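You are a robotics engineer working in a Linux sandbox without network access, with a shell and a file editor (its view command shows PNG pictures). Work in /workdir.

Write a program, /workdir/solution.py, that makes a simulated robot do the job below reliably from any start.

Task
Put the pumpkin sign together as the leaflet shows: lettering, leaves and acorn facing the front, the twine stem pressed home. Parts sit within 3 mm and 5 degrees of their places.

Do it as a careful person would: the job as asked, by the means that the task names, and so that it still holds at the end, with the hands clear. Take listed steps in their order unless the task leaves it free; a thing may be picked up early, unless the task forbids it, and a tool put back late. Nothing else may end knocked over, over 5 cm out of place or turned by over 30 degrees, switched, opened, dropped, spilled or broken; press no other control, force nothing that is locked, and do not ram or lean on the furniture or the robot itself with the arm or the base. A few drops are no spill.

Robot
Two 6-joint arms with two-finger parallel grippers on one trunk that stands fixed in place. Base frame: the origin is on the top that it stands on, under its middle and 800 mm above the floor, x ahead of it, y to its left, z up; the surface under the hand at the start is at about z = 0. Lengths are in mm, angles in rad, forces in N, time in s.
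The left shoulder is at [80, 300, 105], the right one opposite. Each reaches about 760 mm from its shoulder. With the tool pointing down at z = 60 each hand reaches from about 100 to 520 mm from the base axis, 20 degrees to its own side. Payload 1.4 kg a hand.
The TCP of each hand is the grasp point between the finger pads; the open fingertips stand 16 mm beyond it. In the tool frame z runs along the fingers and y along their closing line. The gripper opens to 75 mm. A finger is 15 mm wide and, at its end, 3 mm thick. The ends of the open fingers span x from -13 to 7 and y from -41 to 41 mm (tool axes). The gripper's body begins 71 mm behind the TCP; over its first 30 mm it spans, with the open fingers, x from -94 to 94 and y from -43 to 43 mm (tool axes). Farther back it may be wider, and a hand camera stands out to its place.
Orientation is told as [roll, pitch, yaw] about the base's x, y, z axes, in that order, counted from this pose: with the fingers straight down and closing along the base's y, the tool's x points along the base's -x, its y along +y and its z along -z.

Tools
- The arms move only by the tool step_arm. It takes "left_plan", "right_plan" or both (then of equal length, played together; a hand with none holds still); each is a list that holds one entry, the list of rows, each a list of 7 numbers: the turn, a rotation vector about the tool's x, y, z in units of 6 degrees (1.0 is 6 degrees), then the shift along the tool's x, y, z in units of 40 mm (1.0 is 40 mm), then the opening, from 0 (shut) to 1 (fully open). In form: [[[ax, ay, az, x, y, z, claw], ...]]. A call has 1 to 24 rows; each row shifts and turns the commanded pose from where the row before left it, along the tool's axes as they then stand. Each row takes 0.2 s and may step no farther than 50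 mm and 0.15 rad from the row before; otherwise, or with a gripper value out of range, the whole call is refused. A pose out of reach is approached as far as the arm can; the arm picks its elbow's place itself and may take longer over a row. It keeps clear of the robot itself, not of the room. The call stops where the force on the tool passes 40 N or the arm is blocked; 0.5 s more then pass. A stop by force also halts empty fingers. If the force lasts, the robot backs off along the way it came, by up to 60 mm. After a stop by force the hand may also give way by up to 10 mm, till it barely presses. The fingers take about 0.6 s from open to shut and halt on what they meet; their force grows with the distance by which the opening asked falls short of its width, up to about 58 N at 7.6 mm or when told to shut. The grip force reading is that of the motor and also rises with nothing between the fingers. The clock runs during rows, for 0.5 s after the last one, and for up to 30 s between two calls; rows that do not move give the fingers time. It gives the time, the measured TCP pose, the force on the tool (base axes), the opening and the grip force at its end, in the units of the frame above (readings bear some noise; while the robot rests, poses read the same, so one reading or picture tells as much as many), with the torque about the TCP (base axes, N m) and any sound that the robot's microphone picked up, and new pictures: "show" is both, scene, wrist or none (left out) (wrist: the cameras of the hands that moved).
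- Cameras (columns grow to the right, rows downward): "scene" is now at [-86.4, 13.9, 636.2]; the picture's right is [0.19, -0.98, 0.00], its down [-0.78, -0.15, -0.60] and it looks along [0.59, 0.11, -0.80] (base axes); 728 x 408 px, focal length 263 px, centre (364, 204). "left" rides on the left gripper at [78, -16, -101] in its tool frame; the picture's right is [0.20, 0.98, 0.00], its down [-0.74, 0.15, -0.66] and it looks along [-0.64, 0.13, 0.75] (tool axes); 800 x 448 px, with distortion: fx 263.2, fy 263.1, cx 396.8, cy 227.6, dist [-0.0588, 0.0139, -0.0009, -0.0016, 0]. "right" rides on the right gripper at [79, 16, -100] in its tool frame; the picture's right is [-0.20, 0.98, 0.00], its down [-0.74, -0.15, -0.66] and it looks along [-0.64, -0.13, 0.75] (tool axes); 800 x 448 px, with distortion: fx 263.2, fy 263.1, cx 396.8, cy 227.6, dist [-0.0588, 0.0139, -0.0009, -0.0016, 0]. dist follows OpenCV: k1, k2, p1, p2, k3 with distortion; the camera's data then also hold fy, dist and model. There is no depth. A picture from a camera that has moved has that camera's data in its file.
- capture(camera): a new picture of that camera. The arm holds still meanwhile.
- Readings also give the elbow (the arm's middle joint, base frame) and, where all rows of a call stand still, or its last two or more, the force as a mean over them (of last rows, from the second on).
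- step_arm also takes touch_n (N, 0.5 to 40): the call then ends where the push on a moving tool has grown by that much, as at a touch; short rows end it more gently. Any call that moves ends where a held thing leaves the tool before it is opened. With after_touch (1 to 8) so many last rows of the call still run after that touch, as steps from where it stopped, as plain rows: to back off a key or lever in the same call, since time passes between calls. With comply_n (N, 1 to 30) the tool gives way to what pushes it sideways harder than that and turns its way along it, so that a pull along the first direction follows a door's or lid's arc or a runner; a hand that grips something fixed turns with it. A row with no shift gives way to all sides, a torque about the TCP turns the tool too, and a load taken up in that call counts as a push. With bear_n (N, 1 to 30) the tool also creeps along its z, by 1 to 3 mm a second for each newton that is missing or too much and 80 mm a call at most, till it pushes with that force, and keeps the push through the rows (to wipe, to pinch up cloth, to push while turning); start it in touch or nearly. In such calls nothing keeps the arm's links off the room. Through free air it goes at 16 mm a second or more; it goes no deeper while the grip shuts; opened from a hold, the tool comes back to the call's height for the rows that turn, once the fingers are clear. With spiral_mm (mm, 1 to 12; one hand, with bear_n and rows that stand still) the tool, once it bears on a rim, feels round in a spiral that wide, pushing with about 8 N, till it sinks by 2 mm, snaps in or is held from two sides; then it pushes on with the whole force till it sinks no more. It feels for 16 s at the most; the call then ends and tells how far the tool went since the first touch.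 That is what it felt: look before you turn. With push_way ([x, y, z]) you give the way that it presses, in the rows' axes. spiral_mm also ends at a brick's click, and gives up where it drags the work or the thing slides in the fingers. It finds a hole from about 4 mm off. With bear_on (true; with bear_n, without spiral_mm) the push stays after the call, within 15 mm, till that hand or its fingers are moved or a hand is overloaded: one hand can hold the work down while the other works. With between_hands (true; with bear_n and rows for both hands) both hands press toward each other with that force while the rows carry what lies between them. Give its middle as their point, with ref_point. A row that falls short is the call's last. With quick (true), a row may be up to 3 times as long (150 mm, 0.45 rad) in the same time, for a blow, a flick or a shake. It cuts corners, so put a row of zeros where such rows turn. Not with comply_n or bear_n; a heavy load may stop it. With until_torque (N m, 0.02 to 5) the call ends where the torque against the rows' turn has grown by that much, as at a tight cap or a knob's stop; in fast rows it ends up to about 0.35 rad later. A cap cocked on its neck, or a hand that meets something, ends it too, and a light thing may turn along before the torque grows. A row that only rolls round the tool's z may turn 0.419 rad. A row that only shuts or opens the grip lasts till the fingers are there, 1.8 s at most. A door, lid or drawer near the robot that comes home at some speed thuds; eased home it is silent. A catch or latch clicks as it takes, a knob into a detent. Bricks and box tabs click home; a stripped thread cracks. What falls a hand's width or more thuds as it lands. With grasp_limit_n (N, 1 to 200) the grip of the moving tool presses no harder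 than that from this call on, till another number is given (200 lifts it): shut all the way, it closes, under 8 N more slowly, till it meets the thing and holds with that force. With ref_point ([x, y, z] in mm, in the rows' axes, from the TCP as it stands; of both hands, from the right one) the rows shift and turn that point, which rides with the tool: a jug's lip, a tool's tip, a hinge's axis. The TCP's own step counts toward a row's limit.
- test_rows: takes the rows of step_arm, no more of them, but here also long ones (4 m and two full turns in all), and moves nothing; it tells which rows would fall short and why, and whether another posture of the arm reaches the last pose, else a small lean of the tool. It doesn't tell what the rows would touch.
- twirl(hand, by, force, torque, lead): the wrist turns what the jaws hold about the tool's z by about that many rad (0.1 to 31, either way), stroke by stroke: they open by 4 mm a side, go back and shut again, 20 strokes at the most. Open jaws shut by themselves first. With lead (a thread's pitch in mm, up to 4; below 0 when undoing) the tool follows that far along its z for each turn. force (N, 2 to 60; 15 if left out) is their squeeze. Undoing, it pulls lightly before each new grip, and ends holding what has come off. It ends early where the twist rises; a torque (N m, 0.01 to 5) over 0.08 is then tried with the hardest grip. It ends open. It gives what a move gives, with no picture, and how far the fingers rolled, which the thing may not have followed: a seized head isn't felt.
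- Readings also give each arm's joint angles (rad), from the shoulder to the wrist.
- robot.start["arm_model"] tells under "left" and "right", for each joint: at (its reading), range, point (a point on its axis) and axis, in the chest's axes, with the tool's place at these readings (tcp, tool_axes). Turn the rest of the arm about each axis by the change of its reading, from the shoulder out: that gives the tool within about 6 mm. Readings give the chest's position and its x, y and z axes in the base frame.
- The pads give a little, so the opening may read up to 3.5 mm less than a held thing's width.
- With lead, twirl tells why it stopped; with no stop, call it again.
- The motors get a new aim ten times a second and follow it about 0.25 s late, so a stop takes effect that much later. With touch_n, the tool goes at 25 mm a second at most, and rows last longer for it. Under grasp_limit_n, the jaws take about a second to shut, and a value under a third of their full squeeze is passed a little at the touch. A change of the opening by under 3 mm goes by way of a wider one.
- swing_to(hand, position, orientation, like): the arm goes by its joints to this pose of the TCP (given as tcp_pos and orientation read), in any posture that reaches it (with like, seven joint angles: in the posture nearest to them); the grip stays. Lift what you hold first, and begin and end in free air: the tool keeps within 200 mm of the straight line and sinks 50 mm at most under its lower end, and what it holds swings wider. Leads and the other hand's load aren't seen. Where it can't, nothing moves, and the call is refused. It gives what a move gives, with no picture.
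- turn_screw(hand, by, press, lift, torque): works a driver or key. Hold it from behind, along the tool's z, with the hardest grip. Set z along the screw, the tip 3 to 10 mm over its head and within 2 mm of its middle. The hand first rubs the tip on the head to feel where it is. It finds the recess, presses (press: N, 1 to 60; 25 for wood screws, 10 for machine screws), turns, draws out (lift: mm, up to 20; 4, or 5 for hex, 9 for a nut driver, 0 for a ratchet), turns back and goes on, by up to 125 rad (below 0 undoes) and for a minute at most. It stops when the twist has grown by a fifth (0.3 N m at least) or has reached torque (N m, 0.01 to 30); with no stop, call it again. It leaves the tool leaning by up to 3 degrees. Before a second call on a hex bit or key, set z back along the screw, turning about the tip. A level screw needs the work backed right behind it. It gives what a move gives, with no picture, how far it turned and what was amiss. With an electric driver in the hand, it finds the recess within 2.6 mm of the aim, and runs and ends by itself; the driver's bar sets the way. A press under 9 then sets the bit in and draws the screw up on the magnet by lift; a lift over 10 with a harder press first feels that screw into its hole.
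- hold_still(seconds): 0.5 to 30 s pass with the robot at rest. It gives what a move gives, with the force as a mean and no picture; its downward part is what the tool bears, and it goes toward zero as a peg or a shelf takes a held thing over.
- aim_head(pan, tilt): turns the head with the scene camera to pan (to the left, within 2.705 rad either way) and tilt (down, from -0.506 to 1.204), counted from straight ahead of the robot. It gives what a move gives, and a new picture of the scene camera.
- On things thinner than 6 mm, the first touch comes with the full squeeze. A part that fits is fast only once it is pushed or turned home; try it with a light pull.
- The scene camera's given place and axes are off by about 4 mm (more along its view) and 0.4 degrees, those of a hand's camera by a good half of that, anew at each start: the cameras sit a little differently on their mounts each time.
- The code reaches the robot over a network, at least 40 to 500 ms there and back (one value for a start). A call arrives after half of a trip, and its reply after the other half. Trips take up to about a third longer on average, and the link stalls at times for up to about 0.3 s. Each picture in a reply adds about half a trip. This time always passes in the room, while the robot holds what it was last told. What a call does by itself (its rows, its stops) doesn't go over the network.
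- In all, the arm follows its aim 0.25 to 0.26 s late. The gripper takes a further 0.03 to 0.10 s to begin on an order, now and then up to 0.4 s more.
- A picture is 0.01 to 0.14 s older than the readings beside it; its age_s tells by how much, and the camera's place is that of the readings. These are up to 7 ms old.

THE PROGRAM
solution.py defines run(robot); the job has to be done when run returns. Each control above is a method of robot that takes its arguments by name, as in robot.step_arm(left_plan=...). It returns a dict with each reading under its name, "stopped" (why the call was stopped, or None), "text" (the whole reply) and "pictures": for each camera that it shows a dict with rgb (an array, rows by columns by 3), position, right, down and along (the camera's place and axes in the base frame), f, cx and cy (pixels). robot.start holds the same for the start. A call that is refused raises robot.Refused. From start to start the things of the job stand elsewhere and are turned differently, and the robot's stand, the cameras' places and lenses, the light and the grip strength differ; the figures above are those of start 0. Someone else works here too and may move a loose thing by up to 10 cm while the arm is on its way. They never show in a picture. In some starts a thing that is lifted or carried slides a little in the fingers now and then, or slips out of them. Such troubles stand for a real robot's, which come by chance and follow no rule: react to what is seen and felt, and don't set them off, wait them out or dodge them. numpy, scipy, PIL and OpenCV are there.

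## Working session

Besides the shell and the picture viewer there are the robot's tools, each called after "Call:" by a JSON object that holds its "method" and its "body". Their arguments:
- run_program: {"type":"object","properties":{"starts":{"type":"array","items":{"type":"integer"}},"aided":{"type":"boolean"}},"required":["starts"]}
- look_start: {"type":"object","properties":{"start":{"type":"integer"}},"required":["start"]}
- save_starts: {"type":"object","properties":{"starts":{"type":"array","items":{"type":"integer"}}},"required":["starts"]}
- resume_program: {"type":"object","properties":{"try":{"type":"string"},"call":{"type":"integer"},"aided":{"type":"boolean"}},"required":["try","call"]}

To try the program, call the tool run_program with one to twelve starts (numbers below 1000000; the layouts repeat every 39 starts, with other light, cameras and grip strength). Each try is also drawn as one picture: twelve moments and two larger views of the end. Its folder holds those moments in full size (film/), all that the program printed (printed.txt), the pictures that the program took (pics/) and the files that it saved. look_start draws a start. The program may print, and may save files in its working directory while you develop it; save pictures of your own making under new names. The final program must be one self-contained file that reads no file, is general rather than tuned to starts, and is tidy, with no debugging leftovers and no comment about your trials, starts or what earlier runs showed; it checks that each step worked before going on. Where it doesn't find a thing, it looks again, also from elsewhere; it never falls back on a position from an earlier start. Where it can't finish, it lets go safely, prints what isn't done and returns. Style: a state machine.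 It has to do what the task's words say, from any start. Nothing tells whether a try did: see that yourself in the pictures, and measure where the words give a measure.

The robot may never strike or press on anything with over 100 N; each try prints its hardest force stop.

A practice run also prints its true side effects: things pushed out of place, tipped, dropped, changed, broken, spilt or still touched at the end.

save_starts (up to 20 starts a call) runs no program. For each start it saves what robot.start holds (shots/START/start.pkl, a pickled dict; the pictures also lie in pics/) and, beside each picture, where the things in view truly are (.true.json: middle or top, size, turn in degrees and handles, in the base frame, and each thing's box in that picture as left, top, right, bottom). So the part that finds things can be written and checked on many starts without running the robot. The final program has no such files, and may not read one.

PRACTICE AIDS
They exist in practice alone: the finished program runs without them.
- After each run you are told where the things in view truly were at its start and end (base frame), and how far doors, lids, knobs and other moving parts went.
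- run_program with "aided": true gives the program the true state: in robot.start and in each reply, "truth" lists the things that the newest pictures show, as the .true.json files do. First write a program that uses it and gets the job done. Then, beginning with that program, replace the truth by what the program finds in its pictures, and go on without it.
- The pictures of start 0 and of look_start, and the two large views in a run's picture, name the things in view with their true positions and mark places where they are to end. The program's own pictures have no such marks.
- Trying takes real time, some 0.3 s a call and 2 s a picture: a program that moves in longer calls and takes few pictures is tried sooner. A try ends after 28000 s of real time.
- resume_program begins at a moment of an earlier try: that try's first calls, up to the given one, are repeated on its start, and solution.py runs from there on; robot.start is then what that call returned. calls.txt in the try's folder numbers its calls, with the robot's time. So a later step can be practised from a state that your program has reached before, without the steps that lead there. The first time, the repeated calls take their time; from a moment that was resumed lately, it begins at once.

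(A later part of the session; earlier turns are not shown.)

```bash
cd /workdir && cat src/85*.py
```

```text
# ---------------------------------------------------------------- handling

class Hands:
    """Picks parts up, passes them over and sets them down."""

    def __init__(self, room, eyes):
        self.room, self.eyes = room, eyes

    def reach(self, arm, T):
        self.room.travel(arm, arm.kinematics.inverse(T))

    def take(self, arm, part, grasp):
        """Closes in on the part, correcting by sight, and shuts the fingers on it.

        Seen edge-on a part may not show; that ends the first try only, and it is then looked at afresh.
        """
        planned, offered = part.pose(), isinstance(part.parent, Arm)
        wary = not offered and len(part.flops) < 2
        arm.grip(grasp.opening)
        self.reach(arm, planned @ grasp.pose @ shift(z=-APPROACH))
        for back in (APPROACH - 5, 22, 8)[not offered:]:
            if part in self.eyes.look(arm).missed and wary and part in self.eyes.look(arm).missed:
                raise Trouble(f"the {part.name} is not where it was")
            if np.linalg.norm(carry(planned, part.shape.middle) - part.middle()) > (40 if offered else 15):
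                raise Trouble(f"the {part.name} has moved")
            arm.settle(part.pose() @ grasp.pose @ shift(z=-back), within=1.5, slack=2, tries=3)
        arm.settle(part.pose() @ grasp.pose, within=1.2, tries=4)
        miss = step_between(part.pose() @ grasp.pose, arm.pose())
        if np.linalg.norm(miss[:3]) > 6:
            raise Trouble(f"the {arm.name} hand does not get to the {part.name}")
        arm.grip(0)
        log("take", arm.name, part.name, "width", arm.width, grasp.width, "miss", miss)
        if not arm.holds(grasp):
            arm.grip(grasp.opening)
            raise Trouble(f"the {arm.name} hand has not caught the {part.name}")

    @staticmethod
    def hold(arm, part, grasp):
        """Notes that the part now rides in this hand."""
        part.restart(inv(grasp.pose), sigmas_about(grasp.pose, (1.5, 1, 1.5), 0.05), arm)
        part.play = sigmas_about(grasp.pose, (2.5, 1, 2.5), (0.08, 0.15, 0.08))
        arm.load, arm.grasp = part, grasp

    @staticmethod
    def let_go(arm):
        """Takes the strain out of the arm and opens the fingers."""
        arm.exert(arm.effort[0], 0)
        arm.slide(arm.pose())
        arm.load = None
        arm.grip(arm.grasp.opening)

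    @staticmethod
    def back_off(arm):
        start = arm.pose()
        for back in 12, APPROACH:
            arm.slide(start @ shift(z=-back))

    def look_at_load(self, arm):
        """Sees how a part sits in the fingers; the head sees the board's face better than the hand does."""
        self.eyes.look(arm)
        if arm.load.name == "board":
            self.eyes.look()

    def lift(self, arm):
        """Raises what the hand holds straight up, and on by as much as that has slid down in the fingers."""
        part = arm.load
        goal = part.bottom() + RISE[part.name]
        for _ in range(3):
            start, rise = arm.pose(), goal - part.bottom()
            if rise < 4:
                break
            arm.bear()
            for height in np.arange(4, rise, 8):
                arm.slide(shift(z=height) @ start)
            arm.settle(shift(z=rise + 2) @ start, within=2.5, slack=9, tries=3)
            log("lifted", (arm.pose() - start)[:3, 3], arm.force, arm.width)
            self.look_at_load(arm)

    def grab(self, arm, part, grasp):
        part.flops.append((arm, part.pose() @ grasp.pose))
        self.eyes.stow(self.room.other(arm))
        self.take(arm, part, grasp)
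        self.hold(arm, part, grasp)
        part.flops.pop()

    def hand_over(self, giver, grasp, T):
        part, taker = giver.load, self.room.other(giver)
        self.eyes.stow(taker)
        self.reach(giver, T @ inv(part.local))
        giver.settle(T @ inv(part.local), within=3, tries=2)
        self.look_at_load(giver)
        faces = [unit(way * T[:3, 1] + 0.5 * Z - 0.3 * (T @ grasp.pose)[:3, 2]) for way in (1, -1)]
        for sides in sorted(faces, key=lambda face: -face[2]), [-(T @ grasp.pose)[:3, 2]], [Z]:
            distance = 260 if part.name == "board" else 150
            if self.eyes.station(taker, part.middle(), distance, sides, (part,)) and part in self.eyes.look(taker).seen:
                break
        self.take(taker, part, grasp)
        self.let_go(giver)
        self.hold(taker, part, grasp)
        taker.bear()
        self.back_off(giver)
        self.eyes.look(giver)
        self.eyes.look(taker)

    def set_down(self, arm, T):
        """Puts what the hand holds on the table, at T."""
        part, habit = arm.load, HABITS[arm.load.name]
        self.reach(arm, shift(z=RISE[part.name]) @ T @ inv(part.local))
        self.eyes.look(arm)
        arm.settle(shift(z=7) @ T @ inv(part.local), part.local[:3, 3], 2, tries=3)
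        arm.slide(shift(z=-1) @ T @ inv(part.local), pace=0.1)
        arm.exert(arm.effort[0], -0.5)
        arm.slide(shift(z=-3) @ T @ inv(part.local), pace=0.1)
        log("set down", step_between(T, part.pose()), arm.force)
        self.let_go(arm)
        T = nearest_stance(T, part.pose(), habit.anchor)
        part.restart(T, habit.looseness(T, 4, 0.06))
        part.play = habit.looseness(T, 6, 0.12)
        self.back_off(arm)
        self.eyes.look(arm)

    def twist(self, arm, T):
        """Turns a held trimming in the hole that it stands in, until it stands as T does."""
        part, start = arm.load, arm.load.pose()
        turn = wrap(yaw_of(T) - yaw_of(start))
        for angle in np.linspace(0, turn, int(abs(turn) / 0.2) + 2)[1:]:
            arm.slide(shift(z=1) @ start @ turned(2, angle) @ inv(part.local))
        self.let_go(arm)
        habit = HABITS[part.name]
        T = nearest_stance(T, part.pose(), (0, 0, 0))
        part.restart(T, habit.looseness(T, 2, 0.1))
        part.play = habit.looseness(T, 6, 0.12)
        self.back_off(arm)
        self.eyes.look(arm)

    def disengage(self, arm):
        """Brings a hand clear of what it was at, and lets go of the idea of a load that has slipped out."""
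        part, arm.bound_for = arm.load, ()
        if part and not arm.holds(arm.grasp):
            part.fix_to(None, part.play)
            part.known, part.dropped_at, arm.load = False, part.middle(), None
        arm.bear()
        if not arm.load and arm.width > arm.opening + 1.5:
            arm.grip(min(arm.width + 16, FULL_OPENING))
        here, gap = arm.pose(), self.room.gap(arm, arm.joints())
        ways = [here @ shift(z=-APPROACH), shift(z=30) @ here, shift(z=15) @ here]
        for T in ways[bool(arm.load):] if gap < ROOMY or part else ():
            q = arm.kinematics.inverse(T)
            if arm.kinematics.slack(q) > 0.02 and self.room.gap(arm, q) > min(gap - 2, ROOMY):
                arm.slide(blend(here, T, 3)[0])
                arm.slide(T)
                break


class Fitting:
    """Puts a held part's peg or tab into its host, where it rests at seat. The other hand watches."""

    def __init__(self, hands, arm, host, seat):
        self.hands, self.eyes, self.arm, self.host, self.seat = hands, hands.eyes, arm, host, seat
        self.part, self.watcher = arm.load, hands.room.other(arm)
        self.is_board = self.part.name == "board"
        self.depth, self.tip = (TAB, np.zeros(3)) if self.is_board else (PEG, -PEG * Z)
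        self.drift, arm.heard = np.zeros(2), ""

    def tool(self, height, aside=(0, 0)):
        """The tool's pose that has the part so high above its seat."""
        return self.host.pose() @ shift(*aside, height) @ self.seat @ inv(self.part.local)

    def offset(self):
        """Where the tip is, counted from where it is to end."""
        return carry(self.part.seen_from(self.host)[0], self.tip) - carry(self.seat, self.tip)

    def watch(self):
        """Looks through both hands' cameras. Gives the things that either has seen."""
        seen = {*self.eyes.look(self.watcher).seen, *self.eyes.look(self.arm).seen}
        log("   at", self.offset(), np.degrees(step_between(self.seat, self.part.seen_from(self.host)[0])[3:]), self.arm.force)
        return seen

    def post_watcher(self):
        """Finds the watcher a place from which it sees both the part and the host."""
        arm, side = self.arm, self.watcher.side
        arm.bound_for = arm.kinematics.inverse(np.array([self.tool(0), self.tool(0) @ shift(z=-APPROACH)]))
        mouth = carry(self.host.pose() @ self.seat, self.tip + (self.depth + 12) * Z)
        sides = [(1, 0, 0.7), (1, 0.7 * side, 0.8), (-1, 0, 0.5), (-0.6, side, 0.7)]
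        for first in range(len(sides)):
            if not self.eyes.station(self.watcher, mouth, 200 if self.is_board else 135, sides[first:], (self.host, self.part)):
                break
            log("watcher", self.eyes.hands[self.watcher].pose()[:3, 3] - mouth)
            if {self.part, self.host} <= set(self.eyes.look(self.watcher).seen):
                break
        arm.bound_for = ()

    def approach(self):
        self.eyes.stow(self.watcher)
        self.eyes.look()
        path = self.hands.room.route(self.arm, self.arm.kinematics.inverse(self.tool(self.depth + 70)), [ROOMY])
        if path:
            self.arm.follow(path)
            self.hands.look_at_load(self.arm)
        above = self.tool(self.depth + 22)
        self.hands.reach(self.arm, above)
        self.arm.settle(above, within=3, slack=5, tries=2)
        self.post_watcher()
        if self.is_board:
            self.eyes.look()
        if self.part not in self.watch():
            raise Trouble(f"the {self.part.name} is not to be seen in the hand")
        if np.linalg.norm(self.offset()[:2]) > 25:
            raise Trouble(f"the {self.host.name} has moved")
        self.arm.settle(self.tool(self.depth + 11), carry(self.part.local, self.tip), 1.5, 3, 3)
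        self.watch()

    def enter(self, aside):
        """Lines up just over the mouth and comes down lightly; on the rim it circles. Tells whether it is in."""
        arm = self.arm
        for _ in range(3):
            arm.settle(self.tool(self.depth + 2.5, aside), carry(self.part.local, self.tip), 0.6, 2.5)
            self.watch()
            if np.linalg.norm(self.offset()[:2] - aside) < 0.8:
                break
        bias = self.drift
        for step, sunk in enumerate([-0.5, 2, 4.5] + [7] * 11):
            circling = max(min(step - 3, 1.5), 0) * np.array([math.cos(2.2 * step), math.sin(2.2 * step)])
            arm.slide(self.tool(self.depth - sunk, aside + bias + circling))
            error = aside - self.offset()[:2]
            log("  down", sunk, self.offset(), bias, arm.force)
            if step == 1:
                self.drift = np.clip(0.5 * self.drift + 0.5 * (bias + error), -2, 2)
            if self.offset()[2] < self.depth - 4.5:
                break
            bias = np.clip(bias + 0.4 * error, -4, 4)
        self.touched()
        return self.inside()

    def inside(self):
        return self.offset()[2] < self.depth - 3.5 and np.linalg.norm(self.offset()[:2]) < 5

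    def touched(self):
        """Looks afresh, since contact may have shifted the part in the fingers."""
        self.arm.shake(1, 0.002)
        self.part.loosen(self.part.play / 9)
        self.watch()

    def insert(self):
        self.approach()
        for aside in np.array([(0, 0), (0, 0), (0, 0), (0, 0.8), (0, -0.8), (1, 0), (-1, 0), (0, 1.6), (0, -1.6)]):
            if self.enter(aside):
                break
        else:
            raise Trouble(f"the {self.part.name} does not go in")
        for height in np.arange(min(self.offset()[2], self.depth - 5) - 3, 2, -3):
            self.arm.slide(self.tool(height))
            log("  in", height, self.offset(), self.arm.force)

    def press(self):
        """Squares the part up and pushes it ever harder until it is home; the stem snaps in there."""
        arm, part = self.arm, self.part
        self.touched()
        arm.slide(self.tool(2))
        for force in (3, 6, 10, 15) if part.name == "stem" else (3, 6, 9):
            arm.exert(carry(part.local, self.tip), -force)
            arm.slide(self.tool(0))
            log("  push", force, self.offset(), arm.force)
            self.touched()
            if self.offset()[2] < 1 and (part.name != "stem" or (arm.heard and force > 3)):
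                break

    def release(self):
        """Lets go of the part in its hole and looks at how it sits."""
        arm, part = self.arm, self.part
        self.hands.let_go(arm)
        pivot = frame(p=self.tip + self.depth / 2 * Z)
        part.play = sigmas_about(pivot, (1, 1, 3), (0.04, 0.04, 0.02 if self.is_board else 0.2))
        part.restart(self.seat, part.play / 4, self.host)
        self.hands.back_off(arm)
        self.watch()
```

```bash
cd /workdir && cat src/00*.py src/60*.py src/70*.py
```

```text
import contextlib
import itertools
import math
from collections import Counter
from typing import NamedTuple

import cv2
import numpy as np
from scipy.linalg import block_diag
from scipy.spatial.transform import Rotation


# ---------------------------------------------------------------- the arms

FULL_OPENING = 75.0


class Trouble(Exception):
    """A step did not work; the state machine takes stock and tries again."""


class Arm(Body):
    """One arm. Poses and joint angles are true ones, except the readings and the aim."""

    # How far the joints may be from their readings (rad): for good, and changing with the posture.
    OFFSETS, STANCE = np.array([0.005, 0.007, 0.007, 0.045, 0.03, 0.045]), 0.002
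    # How far the motors give way under a torque, and how far the joints do unknown to the motors (rad per N mm).
    GIVE, FLEX = 1e-3 / np.array([80, 80, 80, 10, 10, 10]), 1e-6 * np.array([0, 1, 1, 8, 13, 0])

    def __init__(self, robot, belief, name):
        start = robot.start
        self.robot, self.name, self.side = robot, name, 1 if name == "left" else -1
        self.nominal, self.kinematics = (Kinematics(start["arm_model"][name], start["chest position"]) for _ in range(2))
        self.offsets, self.stance, self.lead, self.droop = np.zeros((4, 6))
        self.friction = np.array([5, 8, 9, 7, 8, 6]) / 1000
        super().__init__(belief, None, None, np.diag(self.OFFSETS ** 2))
        self.stance_slot = belief.reserve(np.eye(6) * self.STANCE ** 2, self.correct_stance)
        self.mount_slot = belief.reserve(sigmas(15, 0.005), self.correct_mount)
        self.correct_mount(np.array([0, 0, 0, 0, -0.012, 0]))
        self.angles, self.load, self.grasp, self.bound_for = None, None, None, ()
        self.effort, self.heard, self.stirred, self.adrift = (np.zeros(3), 0.0), "", True, False
        self.read(start)
        self.aim, self.opening = self.reading, min(self.width, FULL_OPENING)
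        self.assume(self.reading, sigmas(4, 1))

    def correct(self, step):
        self.offsets = self.offsets + step
        self.kinematics.low = self.nominal.low + np.maximum(self.offsets, 0)
        self.kinematics.high = self.nominal.high + np.minimum(self.offsets, 0)

    def correct_stance(self, step):
        self.stance = self.stance + step

    def correct_mount(self, step):
        self.kinematics.base = self.kinematics.base + step[:3]
        self.kinematics.tilt = rot(step[3:]) @ self.kinematics.tilt

    def errors(self, q):
        """How far the joints are from their readings in posture(s) q."""
        torques = self.nominal.torques(q, HAND_MIDDLE, HAND_WEIGHT)
        if self.load:
            torques += self.nominal.torques(q, self.effort[0], max(self.effort[1], 0))
        return self.offsets + self.stance - self.FLEX * torques

    def joints(self):
        return self.angles + self.errors(self.angles)

    def pose(self):
        return self.kinematics.forward(self.joints())

    def sway(self):
        rows, q = self.belief.rows, self.joints()
        mount = adjoint(inv(self.kinematics.forward(q)) @ frame(p=self.kinematics.base)) @ rows(self.mount_slot)
        return mount + self.kinematics.jacobian(q) @ (rows(self.slot) + rows(self.stance_slot))

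    def read(self, reply):
        """Takes in a reply; the part of the joints' errors that depends on the posture fades."""
        R = Rotation.from_euler("xyz", reply[self.name + "_orientation"]).as_matrix()
        self.reading = frame(R @ FINGERS_DOWN, reply[self.name + "_tcp_pos"])
        self.width, self.posture = reply[self.name + "_width"], reply[self.name + "_joint angles"]
        self.force = np.array(reply[self.name + "_wrist_force"])
        self.heard += str(reply.get("heard") or "")
        angles = self.nominal.inverse(self.reading)
        if self.angles is not None:
            kept = math.exp(-np.abs(angles - self.angles).max() / 0.3)
            self.shake(kept, self.STANCE * math.sqrt(1 - kept ** 2))
        self.angles = angles

    def shake(self, kept, sigma):
        self.stance = self.stance * kept
        self.belief.redefine(self.stance_slot, kept * self.belief.rows(self.stance_slot), np.eye(6) * sigma ** 2)

    def aim_for(self, q):
        """The command for posture(s) q; the soft joints are led so as to exert the effort."""
        q = q - self.errors(q) + self.lead + self.GIVE * self.nominal.torques(q, *self.effort)
        return self.nominal.forward(self.nominal.within_range(q))

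    def exert(self, point, lift):
        """From now on a point of the tool pulls upwards with that force, or pushes if it is negative."""
        self.shake(1, 0.0004 * abs(lift - self.effort[1]))
        self.effort = point, lift

    def bear(self):
        """From now on it exerts no more and no less than the weight of what it holds."""
        part = self.load
        self.exert(*((carry(part.local, part.shape.middle), WEIGHTS[part.name]) if part else (np.zeros(3), 0.0)))

    def anchor(self):
        """Names the commanded pose outright, since a stop leaves it unknown."""
        aim = self.aim_for(self.joints())
        orientation = Rotation.from_matrix(aim[:3, :3] @ FINGERS_DOWN).as_euler("xyz")
        with contextlib.suppress(self.robot.Refused):
            self.read(self.robot.swing_to(hand=self.name, position=aim[:3, 3].tolist(),
                                          orientation=orientation.tolist(), like=list(self.posture)))
            self.aim, self.adrift = aim, False

    def drive(self, aims, pace=1.0):
        """Takes the commanded pose through the aims. Raises Trouble unless the calls run to their end."""
        if self.adrift:
            self.anchor()
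        rows, self.stirred = [], True
        for aim in aims:
            step = step_between(self.aim, aim)
            count = int(max(np.linalg.norm(step[:3]) / 45, np.linalg.norm(step[3:]) / 0.14) / pace) + 1
            for pose in blend(self.aim, aim, count):
                step = step_between(self.aim, pose)
                rows.append(np.r_[step[3:] / math.radians(6), step[:3] / 40, self.opening / FULL_OPENING].tolist())
                self.aim = pose
        for first in range(0, len(rows), 24):
            try:
                reply = self.robot.step_arm(**{self.name + "_plan": [rows[first:first + 24]]})
                stop = reply["stopped"] or ("out of reach" if "out of reach" in reply["text"] else None)
            except self.robot.Refused as refusal:
                reply, stop = self.robot.hold_still(seconds=0.5), refusal
            self.read(reply)
            if stop:
                self.aim = self.reading
                raise Trouble(f"the {self.name} arm was stopped: {stop}")
            self.check_load()

    def holds(self, grasp):
        return max(grasp.width - 6, 0.8) < self.width < grasp.width + 6

    def check_load(self):
        if self.load and not self.holds(self.grasp):
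            raise Trouble(f"the {self.load.name} has slipped from the {self.name} hand")

    def follow(self, path):
        """Goes through free air along a row of postures."""
        aims = []
        for a, b in zip(path, path[1:]):
            self.lead = self.droop + self.friction * np.clip((b - a) / 0.05, -0.7, 0.7)
            aims += list(self.aim_for(np.linspace(a, b, int(np.abs(b - a).max() / 0.07) + 2)[1:]))
        self.drive(aims, 0.7 if self.load else 1.0)

    def slide(self, T, urge=0.0, pace=0.3):
        """Goes straight to the pose T, each joint led by as much as its friction holds it back."""
        goal = self.kinematics.inverse(T)
        self.lead = self.droop + self.friction * np.clip((goal - self.joints()) / 0.003, -1, 1) + urge
        self.drive([self.aim_for(goal)], pace)

    def settle(self, T, point=(0, 0, 0), within=1.0, slack=0.0, tries=6):
        """Repeats a slide through free air until a point of the tool is where T has it.

        It may end too high by slack. The slides tell how far each joint droops and sticks.
        """
        goal, urge = self.kinematics.inverse(T), np.zeros(6)
        for attempt in range(tries):
            before = self.joints()
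            self.slide(T, urge)
            error, moved = goal - self.joints(), self.joints() - before
            way = np.sign(moved) * (np.abs(moved) > 0.004) * (moved * (goal - before) > 0)
            news = np.clip(self.lead + error - self.droop - way * self.friction, -0.01, 0.01) * np.abs(way)
            self.droop = self.droop + 0.25 * news
            self.friction = np.clip(self.friction + 0.15 * way * news, 0.002, 0.02)
            urge = np.where(error * (goal - before) > 0, np.clip(urge + 0.6 * error, -0.03, 0.03), 0)
            miss = carry(self.pose(), point) - carry(T, point)
            if attempt and np.linalg.norm(miss) > 10:
                raise Trouble(f"something is in the way of the {self.name} hand")
            miss[2] -= np.clip(miss[2], 0, slack)
            if np.linalg.norm(miss) < within and np.linalg.norm(step_between(self.pose(), T)[3:]) < 0.015 * within + 0.008:
                break
        log("      settle", attempt + 1, within, carry(self.pose(), point) - carry(T, point))

    def way_up(self):
        """Postures that lift the hand straight out of whatever is around it."""
        T, path = self.pose(), [self.joints()]
        out = unit((T[:3, 3] - self.kinematics.base) * (1, 1, 0))
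        leans = rot(np.outer(np.arange(0, 1.2, 0.05), np.cross(out, Z)))
        for share in np.linspace(0.2, 1, 5):
            q = self.kinematics.inverse(frame(leans @ T[:3, :3], T[:3, 3] + 190 * share * Z - 30 * share ** 2 * out))
            path += list(q[self.kinematics.slack(q) > 0.1][:1])
        return path

    def grip(self, opening):
        """Opens or shuts the fingers and waits for them."""
        if opening != self.opening:
            self.opening = opening
            self.drive([self.aim] * (2 if opening else 4))

    def balls(self, q, opening):
        """The centres and radii of balls that cover the arm in posture(s) q, from the base to the fingers."""
        T, places, axes = self.kinematics.chain(q)
        base, shoulder, elbow, wrist, knuckle = (places[..., k, :] for k in range(5))
        crook = elbow + 55 * unit(np.cross(wrist - elbow, axes[..., 2, :]))
        links = [(base - 60 * Z, 52), (shoulder, 56)]
        links += [(shoulder + (elbow - shoulder) * share, 44) for share in (0.25, 0.5, 0.75)]
        links += [(elbow, 58)] + [(crook + (wrist - crook) * share, 42) for share in (0.05, 0.3, 0.55, 0.8, 1)]
        links += [((wrist + knuckle) / 2, 42), (knuckle, 44), (knuckle - 60 * axes[..., 4, :], 50)]
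        hand = self.hand_balls(opening)
        centres = np.concatenate([np.stack([place for place, _ in links], -2), carry(T, hand[:, :3])], -2)
        return centres, np.r_[[radius for _, radius in links], hand[:, 3]]

    def hand_balls(self, opening, with_wrist=False):
        finger = FINGER_BALLS + (0, opening / 2, 0, 0)
        wrist = np.r_[-self.kinematics.hand, 50].reshape(1, 4)[:with_wrist]
        return np.r_[wrist, [(87, -18 * self.side, -108, 24)], HAND_BALLS, finger, finger * (1, -1, 1, 1)]


# ---------------------------------------------------------------- keeping clear

ROOMY = 22.0
STOWED = np.array([0.6, -0.55, 1.45, 1.3, 0, 0])
NEVER = -math.inf


def best_first(merits, least=NEVER):
    return [k for k in np.argsort(-merits) if merits[k] > least]


def ranked(merits, least=NEVER):
    """The (row, column) of the merits above least, the best first."""
    return [divmod(k, merits.shape[1]) for k in best_first(merits.ravel(), least)]


def box_gaps(points, frames, halves):
    """Signed distance of each point from the nearest box."""
    back = inv(frames).astype(np.float32)
    flat = points.reshape(-1, 3).astype(np.float32)
    beyond = np.abs(back[:, :3, :3] @ flat.T + back[:, :3, 3:]) - halves[:, :, None].astype(np.float32)
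    gaps = np.sqrt(np.square(np.maximum(beyond, 0)).sum(1)) + np.minimum(beyond.max(1), 0)
    return gaps.min(0).reshape(points.shape[:-1])


def ball_gaps(points, centres, radii):
    """Distance of each point from the nearest ball."""
    squares = (np.square(points).sum(-1)[..., None] + np.square(centres).sum(-1)[..., None, :]
               - 2 * points @ np.swapaxes(centres, -1, -2))
    return (np.sqrt(np.maximum(squares, 0)) - radii).min(-1)


def shyness(radii):
    """The further room that the robot keeps between its upper arms and forearms and the other arm."""
    return 20.0 * (np.arange(len(radii)) < 10)


class Room:
    """The obstacles around the arms, and ways between them."""

    def __init__(self, arms, things, random):
        self.arms, self.things, self.random = arms, things, random

    def other(self, arm):
        return self.arms[self.arms[0] is arm]

    def bounds(self):
        """Frames and half sizes of the boxes that hem the work place in."""
        leaflet, rest = self.things["leaflet"], self.things["rest"]
        back = leaflet.pose()[0, 3] + 225 if leaflet.known else 640
        left = carry(rest.pose(), REST.points)[:, 1].max() + 25 if rest.known else 2000
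        low, high = np.array([
            [(-160, -45, 0), (35, 45, 800)],                        # the head's post
            [(back, -2000, 0), (2000, 2000, 2000)],                 # glassware, wall and shelves
            [(170, left, 0), (back, 3000, 115)],                    # the crates beyond the rest
            [(200, left + 70, 0), (back, 3000, 155)],
            [(back - 290, left + 90, 0), (back, 3000, 300)],
        ], float).transpose(1, 0, 2)
        return frame(p=(low + high) / 2), (high - low) / 2

    def boxes(self, ignore=(), placed=None):
        """The same for all obstacles, and for wherever a dropped board may be; placed gives things other poses."""
        poses = {thing: thing.pose() for thing in self.things.values() if thing.known} | (placed or {})
        frames, halves = ([each] for each in self.bounds())
        for thing, T in poses.items():
            if thing not in ignore:
                frames.append(T @ thing.shape.boxes)
                halves.append(thing.shape.halves)
        board = self.things["board"]
        if board.dropped_at is not None and board not in ignore:
            frames.append(frame(p=[board.dropped_at * (1, 1, 0)]))
            halves.append([(190, 190, 180)])
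        return np.concatenate(frames), np.concatenate(halves)

    def levels(self, thing):
        """The heights of the surfaces that a thing may lie on."""
        return (0.0, TRAY_TOP, FOOT_TOP) if thing.name in TRIMMINGS else (0.0,)

    def from_leaflet(self, thing, points):
        """How far points of a trimming are from the leaflet, whose paper and pictures look like one."""
        leaflet = self.things["leaflet"]
        if thing.name in TRIMMINGS and leaflet.known:
            return box_gaps(points, leaflet.pose() @ LEAFLET.boxes, LEAFLET.halves)
        return np.full(len(points), math.inf)

    def bears(self, thing, T, level):
        """Whether there is a surface at that height under the thing at T."""
        place = carry(T, HABITS[thing.name].anchor)
        for slab in (self.things[name] for name in ("tray", "rest", "foot") if thing.name in TRIMMINGS):
            beyond = np.max(np.abs(carry(inv(slab.pose()), place)[:2]) - slab.shape.points.max(0)[:2])
            if slab.known and beyond < (15 if level else -25):
                return abs(slab.shape.points[:, 2].max() - level) < 3
        return level == 0 and T[2, 3] >= 0

    def gaps(self, arm, q, opening=None, placed=None, alone=False):
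        """The distance of each of the arm's balls from anything, in posture(s) q.

        What it holds counts as part of it. With alone, neither that nor the other arm counts.
        """
        centres, radii = arm.balls(q, arm.width if opening is None else opening)
        other = self.other(arm)
        if arm.load and not alone:
            dots = carry(arm.kinematics.forward(q) @ arm.load.local, arm.load.shape.dots)
            centres, radii = np.concatenate([centres, dots], -2), np.r_[radii, np.ones(dots.shape[-2])]
        ignore = {arm.load, other.load if alone else None} - set(placed or ())
        gaps = np.minimum(box_gaps(centres, *self.boxes(ignore, placed)), centres[..., 2])
        if not alone:
            for posture in other.joints(), *other.bound_for:
                theirs, sizes = other.balls(posture, other.width)
                gaps = np.minimum(gaps, ball_gaps(centres, theirs, sizes + shyness(sizes)) - shyness(radii))
        own = ball_gaps(centres[..., 11:, :], centres[..., :5, :], radii[:5] + 12)
        gaps[..., 11:] = np.minimum(gaps[..., 11:], own)
        return (gaps - radii)[..., 2:]

    def elbow_room(self, dots, ignore):
        """How far each set of points on the table is from the things and from the arms' bases."""
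        bases = np.array([arm.kinematics.base * (1, 1, 0) for arm in self.arms])
        return np.minimum(box_gaps(dots, *self.boxes(ignore)), ball_gaps(dots, bases, 75)).min(-1)

    def parkings(self, part, stances, site):
        """Poses in which a part lies on the open table, clear of the things and of the site."""
        right, left = self.things["tray"].middle()[1] - 90, min(self.things["rest"].middle()[1] + 60, 420)
        places = self.random.uniform((135, right, 0, -math.pi), (440, left, 0, math.pi), (3000, 4))
        stances = np.array([nearest_stance(T, np.eye(4), part.shape.middle) for T in stances])
        poses = upright(*places.T) @ self.random.choice(stances, len(places))
        dots = carry(poses, part.shape.dots)
        gaps = np.minimum(self.elbow_room(dots, (part,)), box_gaps(dots, site @ FOOT.boxes, FOOT.halves).min(1) - 15)
        return poses[np.argsort(-np.minimum(gaps, 40), kind="stable")[:np.sum(gaps > 20)]]

    def gap(self, arm, q):
        return self.gaps(arm, q).min(-1)

    def vias(self, arm, ends, count=400):
        """Postures between the two ends, or drawn back from them; those on the shortest way first."""
        share, spread = self.random.uniform(0, 1, (count, 1)).round(1), self.random.uniform(0.05, 0.6, (count, 1))
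        vias = ends[0] + share * (ends[1] - ends[0]) + (0, -0.25, -0.1, 0, 0, 0) + spread * self.random.normal(size=(count, 6))
        backs, ups = grid((0, 30, 70), (0, 25, 60, 110))
        poses = upright(0, 0, ups, 0 * ups) @ arm.kinematics.forward(ends)[:, None] @ upright(0, 0, -backs, 0 * backs)
        vias = np.r_[vias, arm.kinematics.inverse(poses).reshape(-1, 6), [STOWED * (arm.side, 1, 1, 1, 1, 1)]]
        vias = vias[arm.kinematics.slack(vias) > 0.06]
        return vias[np.argsort(np.linalg.norm(vias[:, None] - ends, axis=2).sum(1))]

    def route(self, arm, goal, berths=(ROOMY, 15, 9)):
        """A row of postures from the present one to goal, or None.

        It keeps the widest of the berths that it can; trees of free moves grow from both ends until they meet.
        """
        ends = np.array([arm.joints(), goal])
        leeway = self.gap(arm, ends) - 1.5

        def free(a, b):
            q = np.linspace(a, b, int(np.abs(b - a).max() / 0.04) + 3)[1:-1]
            need = np.minimum((leeway + 45 * np.abs(q[:, None] - ends).max(-1)).min(1), berth)
            return all(np.all(self.gap(arm, q[k::step]) > need[k::step]) for k, step in ((0, 5), (0, 1)))

        def branch(tree, via):
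            near = sorted(tree[1:], key=lambda path: np.abs(path[-1] - via).max())[:2]
            return next((path + [via] for path in tree[:1] + near if free(path[-1], via)), None)

        def shortened(path):
            for k in range(len(path) - 2, 0, -1):
                if free(path[k - 1], path[k + 1]):
                    del path[k]
            return path

        for berth in berths if arm.kinematics.slack(goal) > -0.02 and leeway[1] > -4 else ():
            if free(*ends):
                return list(ends)
            trees, vias = ([[ends[0]]], [[goal]]), self.vias(arm, ends)
            for via in vias[self.gap(arm, vias) > berth]:
                branches = [branch(tree, via) for tree in trees]
                if all(branches):
                    return shortened(branches[0] + branches[1][-2::-1])
                for tree, path in zip(trees, branches):
                    tree += [path] * bool(path)
        return None

    def travel(self, arm, goal):
        path = self.route(arm, goal)
        if not path:
            raise Trouble(f"the {arm.name} arm finds no free way")
        arm.follow(path)

    def vantages(self, camera, target, distance, side, about=(), floor=0, count=5000):
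        """Postures that show target from about that distance and that side, the best first.

        The things in about may stand in the line of sight; the hand stays above floor.
        """
        arm, random = camera.parent, self.random
        ways = unit(unit(side) + random.normal(size=(count, 3)) * random.uniform(0.05, 0.7, (count, 1)))
        spans = distance * random.uniform(0.85, 1.6, count)
        aside = random.uniform(-0.8, 0.8, count)
        rays = unit(np.c_[aside, 0.35 * np.abs(aside) - random.uniform(0.42, 0.55, count), np.ones(count)])
        across = unit(np.cross(ways, random.normal(size=(count, 3))))
        level = unit(np.cross(rays, Y))
        R = (np.stack([-ways, across, np.cross(-ways, across)], -1)
             @ np.stack([rays, level, np.cross(rays, level)], -2))
        eyes = target + ways * spans[:, None]
        q = arm.kinematics.inverse(frame(R, eyes) @ inv(camera.local))
        cost = angle_between(ways, side) + 1.5 * np.log(spans / distance) + 0.1 * np.abs(q - arm.joints()).sum(1)
        order = np.argsort(cost)
        order = order[arm.kinematics.slack(q[order]) > 0.12][:600]
        other = self.other(arm)
        sight = target + (eyes[order] - target)[:, None] * np.linspace(0.15, 1, 16)[:, None]
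        clear = np.minimum(box_gaps(sight, *self.boxes(about)),
                           ball_gaps(sight, *other.balls(other.joints(), other.width))).min(1) > 8
        centres, radii = arm.balls(q[order], arm.width)
        clear &= (centres[..., 2] - radii)[:, 6:].min(1) > floor + ROOMY
        gaps = self.gap(arm, q[order])
        merits = np.minimum(gaps - ROOMY - 6, 0) / 15 - cost[order]
        return q[order[best_first(np.where(clear & (gaps > 14), merits, NEVER))]]
```

```bash
cd /workdir && cat src/75*.py src/80*.py
```

```text
# ---------------------------------------------------------------- ways to hold things

APPROACH = 45.0
HANDOVER = 0.7


class Grasp(NamedTuple):
    """The tool's pose on a part, what speaks against it, the part's width there and the opening."""
    pose: np.ndarray
    cost: float
    width: float
    opening: float


def grasps(points, closing, along, beyond, costs, width, opening):
    """Grasps with the fingertips that far beyond the points, each with the hand both ways round."""
    points, closing, along = np.broadcast_arrays(points, closing, along)
    return [Grasp(T @ shift(-1, 0, beyond - 16), cost, width, opening) for way in (closing, -closing)
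            for T, cost in zip(frame(np.stack([np.cross(way, along), way, along], -1), points), costs)]


def downward(tilt):
    """Directions in the plane of the sign: straight down, leant towards +x by tilt."""
    return np.c_[np.sin(tilt), 0 * tilt, -np.cos(tilt)]


def foot_grasps():
    """One finger in the slot, the other outside."""
    wall, tilt = grid((-24.3, 24.3), np.linspace(-0.6, 0.6, 7))
    return grasps(np.c_[0 * wall, wall, 0 * wall + 22], Y, downward(tilt), 7, np.abs(tilt), 29.5, 42)


def board_grasps():
    x, z, tilt = grid(np.arange(-60, 61, 15), (95, 110, 122, 134), np.linspace(-1.5, 1.5, 21))
    return grasps(np.c_[x, 0 * x, z], Y, downward(tilt), 14, (x / 100) ** 2, 18, 54)


def round_grasps(height, tilts, beyond, width, opening, cost=0.0):
    """Grasps across a round part, from all sides."""
    turn, tilt = grid(np.arange(24) * math.pi / 12, tilts)
    R = spin(2, turn)
    along = (R @ downward(tilt)[..., None])[..., 0]
    costs = cost + 0.4 * np.abs(tilt - np.median(tilts))
    return grasps(height * Z, R[..., 1], along, beyond, costs, width, opening)


def leaf_grasps(side):
    """The leaves pinched flat."""
    bearing, lean = grid((0.15, 0.4, 0.65, 0.9), np.linspace(-1.2, 1.2, 13))
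    costs = 0.4 * lean ** 2 + 0.5 * np.abs(bearing - 0.4)
    return grasps(14 * Z - 39 * downward(-side * bearing), Y, downward(-side * (bearing + lean)), 5, costs, 5, 26)


# The grasps by which a part can be put in its place, and others that only serve to pick it up.
HOLDS = {"foot": foot_grasps(), "board": board_grasps(), "stem": round_grasps(27, np.linspace(0.2, 2, 10), 6.5, 20, 36),
         "acorn spray": leaf_grasps(-1), "leaf spray": leaf_grasps(1)}
BY_COLLAR = [grasp for height in (6.5, 2.5, -0.5) for grasp in
             round_grasps(height, np.linspace(0.8, 2.4, 9), 5, 15, 27, 0.4 - 0.06 * height)]
BY_PEG = round_grasps(-10, np.linspace(0.8, 2.8, 9), 3, 6, 18, 0.8)
BY_ENDS = [grasp for height in (8, 20, 38) for grasp in round_grasps(height, np.linspace(0.6, 2.7, 8), 5, 21, 33, 0.3)]
SNATCHES = {"foot": [], "board": [], "stem": BY_ENDS + BY_PEG,
            "acorn spray": BY_COLLAR + BY_PEG, "leaf spray": BY_COLLAR + BY_PEG}
RISE = {"foot": 15.0, "board": 27.0, "stem": 27.0, "acorn spray": 27.0, "leaf spray": 27.0}


class Planner:
    """Chooses hands and grasps for taking a part to one of its equally good goal poses.

    The scene gives the poses that other things will have by then.
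    """

    def __init__(self, room, part, goals, scene=()):
        self.room, self.part, self.goals, self.scene = room, part, goals, dict(scene)
        self.holds, self.options = HOLDS[part.name], HOLDS[part.name] + SNATCHES[part.name]
        self.placeable = {arm: self.placing(arm, self.holds).max(0) for arm in room.arms}
        self.passable = {}

    def merits(self, arm, T, options):
        """How good each grasp is on the part at T, from the approach to the lift; 3 at best."""
        tools, merits = T @ np.array([grasp.pose for grasp in options]), np.full(len(options), NEVER)
        q = arm.kinematics.inverse(np.array([tools, tools @ shift(z=-APPROACH / 2), tools @ shift(z=-APPROACH),
                                             shift(z=RISE[self.part.name]) @ tools]))
        slack = np.min(arm.kinematics.slack(q) + np.c_[[0, 0.03, 0.06, 0.02]], 0)
        far = np.maximum(np.linalg.norm((tools[:, :3, 3] - arm.kinematics.base)[:, :2], axis=1) - 470, 0) / 200
        openings = np.array([grasp.opening for grasp in options])
        for opening in set(openings[slack > 0.06]):
            able = (slack > 0.06) & (openings == opening)
            gaps = self.room.gaps(arm, q[:3, able], opening, self.scene | {self.part: T}, alone=True).min(0)
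            fingers, body = gaps[:, -2 * len(FINGER_BALLS):].min(1), gaps[:, :-2 * len(FINGER_BALLS)].min(1)
            merit = np.minimum(fingers / 3.5, 1) + np.minimum(body / 15, 1) + np.minimum(slack[able] / 0.25, 1)
            merits[able] = np.where((fingers > 0) & (body > 0), merit - far[able], NEVER)
        return merits

    def placing(self, arm, options):
        """The merit of each grasp at each goal."""
        return np.array([self.merits(arm, T, options) for T in self.goals])

    def picking(self, T):
        """The merit of each option on the part at T, one row for each arm; less for those like one that flopped."""
        merits = np.array([self.merits(arm, T, self.options) for arm in self.room.arms])
        merits[[arm.load not in (None, self.part) for arm in self.room.arms]] = NEVER
        tools = T @ np.array([grasp.pose for grasp in self.options])
        for arm, tool in self.part.flops:
            alike = np.linalg.norm((tools - tool)[:, :3] / (0.6, 0.6, 0.6, 40), axis=(1, 2)) < 1
            merits[self.room.arms.index(arm)] -= 0.5 * alike
        return merits - [grasp.cost for grasp in self.options]

    def best_pick(self, T, least=0.0):
        """The best (merit, arm, grasp) that leads from T to a goal, at once or by a handover, or None."""
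        arms, merits, best = self.room.arms, self.picking(T), None
        direct = merits[:, :len(self.holds)] + [self.placeable[arm] for arm in arms] - 3
        if direct.max() > least:
            hand, k = ranked(direct)[0]
            best, least = (direct.max(), arms[hand], self.holds[k]), direct.max()
        for hand, k in ranked(merits)[:300]:
            if merits[hand, k] - HANDOVER < least + 0.15 * bool(best) or self.part.name == "foot":
                break
            if (hand, k) not in self.passable:
                self.passable[hand, k] = next(self.meetings(arms[hand], self.options[k]), [NEVER])[0]
            merit = merits[hand, k] + self.passable[hand, k] - 3 - HANDOVER
            if merit > least:
                best, least = (merit, arms[hand], self.options[k]), merit
        return best

    def detour(self, places, beat):
        """The best (arm, grasp, place) for moving the part first, as things stand now, or None.

        The pick from the place must have more merit than beat.
        """
        arms, best, least, T = self.room.arms, None, NEVER, self.part.pose()
        mover = Planner(self.room, self.part, [T])
        merits = mover.picking(T)
        handy = np.zeros(len(places), bool)
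        for hand, k in ranked(merits, 0.6)[:8]:
            kinematics = arms[hand].kinematics
            handy |= kinematics.slack(kinematics.inverse(places @ self.options[k].pose)) > 0.12
        for tried, place in enumerate(places[handy][:70]):
            both = np.minimum(merits, mover.picking(place))
            onward = self.best_pick(place, beat) if both.max() > 0.6 else None
            if onward and both.max() + onward[0] > least:
                hand, k = ranked(both)[0]
                best, least = (arms[hand], self.options[k], place), both.max() + onward[0]
            if least > merits.max() + 2.5 - 0.03 * tried:
                break
        return best

    def meetings(self, giver, held, least=0.9):
        """Handovers from the grasp held, as (merit, the taker's grasp, the part's pose), the best first."""
        taker = self.room.other(giver)
        merits = self.placeable[taker] - [grasp.cost for grasp in self.holds]
        able = np.nonzero(merits > least)[0]
        if not len(able):
            return
        tools = np.array([self.holds[k].pose for k in able])
        theirs, mine = giver.hand_balls(held.opening, True), taker.hand_balls(self.holds[0].opening, True)
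        centres = carry(np.array([tools, tools @ shift(z=-APPROACH / 2)]), mine[:, :3])
        apart = (ball_gaps(centres, carry(held.pose, theirs[:, :3]), theirs[:, 3]) - mine[:, 3]).min((0, 2))
        merits = merits[able] + np.minimum(apart / 12, 1) - 1
        for k in best_first(np.where((apart > 3) & (merits > least), merits, NEVER))[:4]:
            for T in self.venues(giver, held, self.holds[able[k]])[:3]:
                yield merits[k], self.holds[able[k]], T

    def venues(self, giver, held, grasp, count=3000):
        """Poses of the part in free air that suit both hands' grasps, the best first."""
        taker, random = self.room.other(giver), self.room.random
        places = random.uniform((200, -130, 130), (400, 130, 420), (count, 3))
        poses = frame(Rotation.random(count, random).as_matrix(), places) @ frame(p=-held.pose[:3, 3])
        for rounds_left in (1, 0):
            ways = [arm.kinematics.inverse(np.array([poses @ tool, poses @ tool @ shift(z=-APPROACH)]))
                    for arm, tool in ((giver, held.pose), (taker, grasp.pose))]
            slack = np.minimum(giver.kinematics.slack(ways[0]), taker.kinematics.slack(ways[1])).min(0)
            best = np.argsort(-slack)[:150]
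            if rounds_left:
                poses = np.repeat(poses[best], 8, 0) @ nudge(random.normal(size=(1200, 6)) * ([15] * 3 + [0.2] * 3))
        poses, slack, ways = poses[best], slack[best], [q[:, best] for q in ways]
        if slack[0] < 0.15:
            return []
        whole = carry(poses, self.part.shape.dots)
        (mine, radii), (theirs, sizes) = giver.balls(ways[0][0], 40), taker.balls(ways[1][0], 40)
        gaps = [self.room.gaps(arm, q, 40, alone=True).min((0, 2)) for arm, q in zip((giver, taker), ways)]
        gaps += [np.minimum(box_gaps(whole, *self.room.boxes((self.part,))), whole[..., 2]).min(1),
                 (ball_gaps(mine[:, :14], theirs, sizes) - radii[:14]).min(1)]
        gap = np.min(gaps, 0)
        merits = np.minimum(slack, 0.5) + np.minimum(gap / 150, 0.3) - poses[:, 2, 3] / 2000
        return poses[best_first(np.where((slack > 0.15) & (gap > ROOMY), merits, NEVER))]


# ---------------------------------------------------------------- looking about

TILT = 0.97
FROM_ABOVE = (-0.5, 0, 1), (0.3, 0, 1)


class Eyes:
    """Takes the cameras to where they see things, and keeps the belief up to date."""

    def __init__(self, robot, belief, room):
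        self.robot, self.belief, self.room, self.things = robot, belief, room, room.things
        self.hands = {arm: Camera(belief, arm.name, robot.start["pictures"][arm.name], arm) for arm in room.arms}
        self.head, self.last_hand, self.qualities = None, None, Counter()

    def aim_head(self):
        self.head = Camera(self.belief, "scene", self.robot.aim_head(pan=0.0, tilt=TILT)["pictures"]["scene"])

    def look(self, arm=None):
        """A picture from a hand or, without one, from the head, checked against all known things."""
        if any(each.stirred for each in self.room.arms):
            reply, self.qualities = self.robot.hold_still(seconds=0.5), Counter()
            for each in self.room.arms:
                each.read(reply)
                each.stirred = False
                each.check_load()
        camera, self.last_hand = self.hands[arm] if arm else self.head, arm or self.last_hand
        view = View(camera, self.robot.capture(camera=camera.name)["pictures"][camera.name], self.room)
        for thing in self.things.values():
            near = np.linalg.norm(thing.middle() - camera.pose()[:3, 3]) < 280
            rival = self.qualities[thing] - 0.05
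            if not thing.known or (thing.name in TRIMMINGS and not near) or not view.follow(thing, rival):
                continue
            if isinstance(thing.parent, Arm):
                view.regain(thing, rival)
            elif thing.parent is None and thing.name not in TRIMMINGS:
                view.discover(thing, self.near(view, thing, carry(thing.pose(), HABITS[thing.name].anchor), 130)[:2])
        self.qualities |= {thing: sighting.quality() for thing, sighting in view.seen.items()}
        return view

    @staticmethod
    def near(view, thing, place, within):
        """The spots of the thing's colour on rays that pass near a place."""
        spots, eye = view.spots(thing, 20), view.camera.pose()[:3, 3]
        return spots[np.linalg.norm(np.cross(unit(spots - eye), place - eye), axis=1) < within]

    def stow(self, arm):
        """Draws an arm back, out of the other's way and of the head's view."""
        posture = STOWED * (arm.side * (0.3 if arm.load else 1), 1, 1, 1, 1, 1)
        if np.abs(arm.joints() - posture).max() > 0.1:
            self.room.travel(arm, posture)

    def station(self, arm, target, distance, sides, about=()):
        """Takes a hand's camera to where it sees target from one of the sides. Tells whether it could."""
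        floor = 0 if all(thing.known for thing in self.things.values()) else 55
        for side in sides:
            postures = self.room.vantages(self.hands[arm], target, distance, np.array(side), about, floor)
            for posture, berth in zip(postures, (ROOMY, ROOMY, 15, 15)):
                path = self.room.route(arm, posture, [berth])
                if path:
                    arm.follow(path)
                    arm.grip(0)
                    return True
        return False

    def visit(self, target, distance, sides, about=(), arms=None):
        """A view of target from the nearer hand that is free, or None."""
        for arm in sorted(arms or self.room.arms, key=lambda arm: arm.side * (40 - target[1])):
            if not arm.load:
                self.stow(self.room.other(arm))
                if self.station(arm, target, distance, sides, about):
                    return self.look(arm)
        return None

    def confirm(self, thing, arms=None):
        """Whether a close look from one side or another shows the thing where it is thought to be."""
        for sides in FROM_ABOVE, ((-0.4, 0.7, 1), (0.4, 0.7, 1)), ((-0.4, -0.7, 1), (0.4, -0.7, 1)):
            view = self.visit(thing.middle(), 175 if thing.name in TRIMMINGS else 260, sides, (thing, thing.parent), arms)
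            if view and thing in view.seen:
                return True
        return False

    def overviews(self, hints):
        """Views of the work place: from the head, then from the hands, of the hints and ever farther afield."""
        for arm in self.room.arms:
            self.stow(arm)
        yield self.look()
        tray = self.things["tray"]
        middle = tray.middle() if tray.known else np.array([300, -150, 0])
        stops = [(hint * (1, 1, 0), (-0.2, 0, 1)) for hint in hints]
        stops += [(middle + offset, side) for offset, side in (
            ((70, 0, 0), (-0.2, 0, 1)), ((120, -140, 0), (-0.3, 0.3, 1)), ((40, 170, 0), (-0.2, 0, 1)),
            ((-110, 0, 0), (0, 0.4, 1)), ((220, -90, 0), (-0.4, -0.4, 1)), ((60, 420, 0), (-0.4, -0.2, 1)),
            ((0, -190, 0), (-0.4, -0.3, 1)))]
        for place, side in stops:
            view = self.visit(place, 320, [side], (tray,))
            if view:
                yield view

    def find(self, things, hints=()):
        """Looks all over the work place for those of the things that are not known."""
        tried = {thing: [] for thing in things}
        for view in self.overviews(hints):
            leads = []
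            for thing in (thing for thing in things if not thing.known):
                if thing.name in TRIMMINGS:
                    leads += self.leads(view, thing)[:2]
                else:
                    view.discover(thing, view.spots(thing, 3))
            for _, place, thing in sorted(leads, key=lambda lead: -lead[0]):
                if not thing.known and all(np.linalg.norm((place - other)[:2]) > 25 for other in tried[thing]):
                    tried[thing].append(place)
                    self.inspect(thing, place)
            if all(thing.known for thing in things):
                return
        raise Trouble("not to be seen: " + ", ".join(thing.name for thing in things if not thing.known))

    @staticmethod
    def leads(view, thing):
        """Where a distant view suggests that a trimming lies: (likeness, place, thing), the best first."""
        leads = []
        for spot in view.spots(thing, 5):
            for sighting, _, _ in view.guesses(thing, [spot], 4)[:1]:
                if sighting.rating > 0.02 * sighting.length and sighting.share > 0.4:
                    place = carry(view.camera.pose() @ sighting.pose, HABITS[thing.name].anchor)
                    leads.append((sighting.rating / sighting.length, place, thing))
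        return sorted(leads, key=lambda lead: -lead[0])

    def inspect(self, thing, place):
        """Takes close-ups of a place until two in a row agree on how a trimming lies there."""
        tray, misses, thing.known = self.things["tray"], 0, False
        log("inspect", thing.name, place)
        for side in (-0.6, 0, 1), (-0.4, -0.7, 1), (-0.4, 0.7, 1), (0.1, 0, 1), (-1.2, 0, 1):
            before = thing.middle() if thing.known else None
            view = self.visit(place, 175, [side], (thing, tray))
            if view is None:
                continue
            if before is None:
                view.discover(thing, self.near(view, thing, place, 80)[:2])
            if thing not in view.seen:
                misses += 1
                if misses > 2 * thing.known + 1:
                    break
            elif before is not None and np.linalg.norm(before - thing.middle()) < 12:
                if self.room.bears(thing, thing.pose(), TRAY_TOP) and thing.middle()[2] > TRAY_TOP:
                    thing.fix_to(tray, sigmas(0.1, 0.001))
                return True
            else:
                place = thing.middle()
        thing.known = False
        return False
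```

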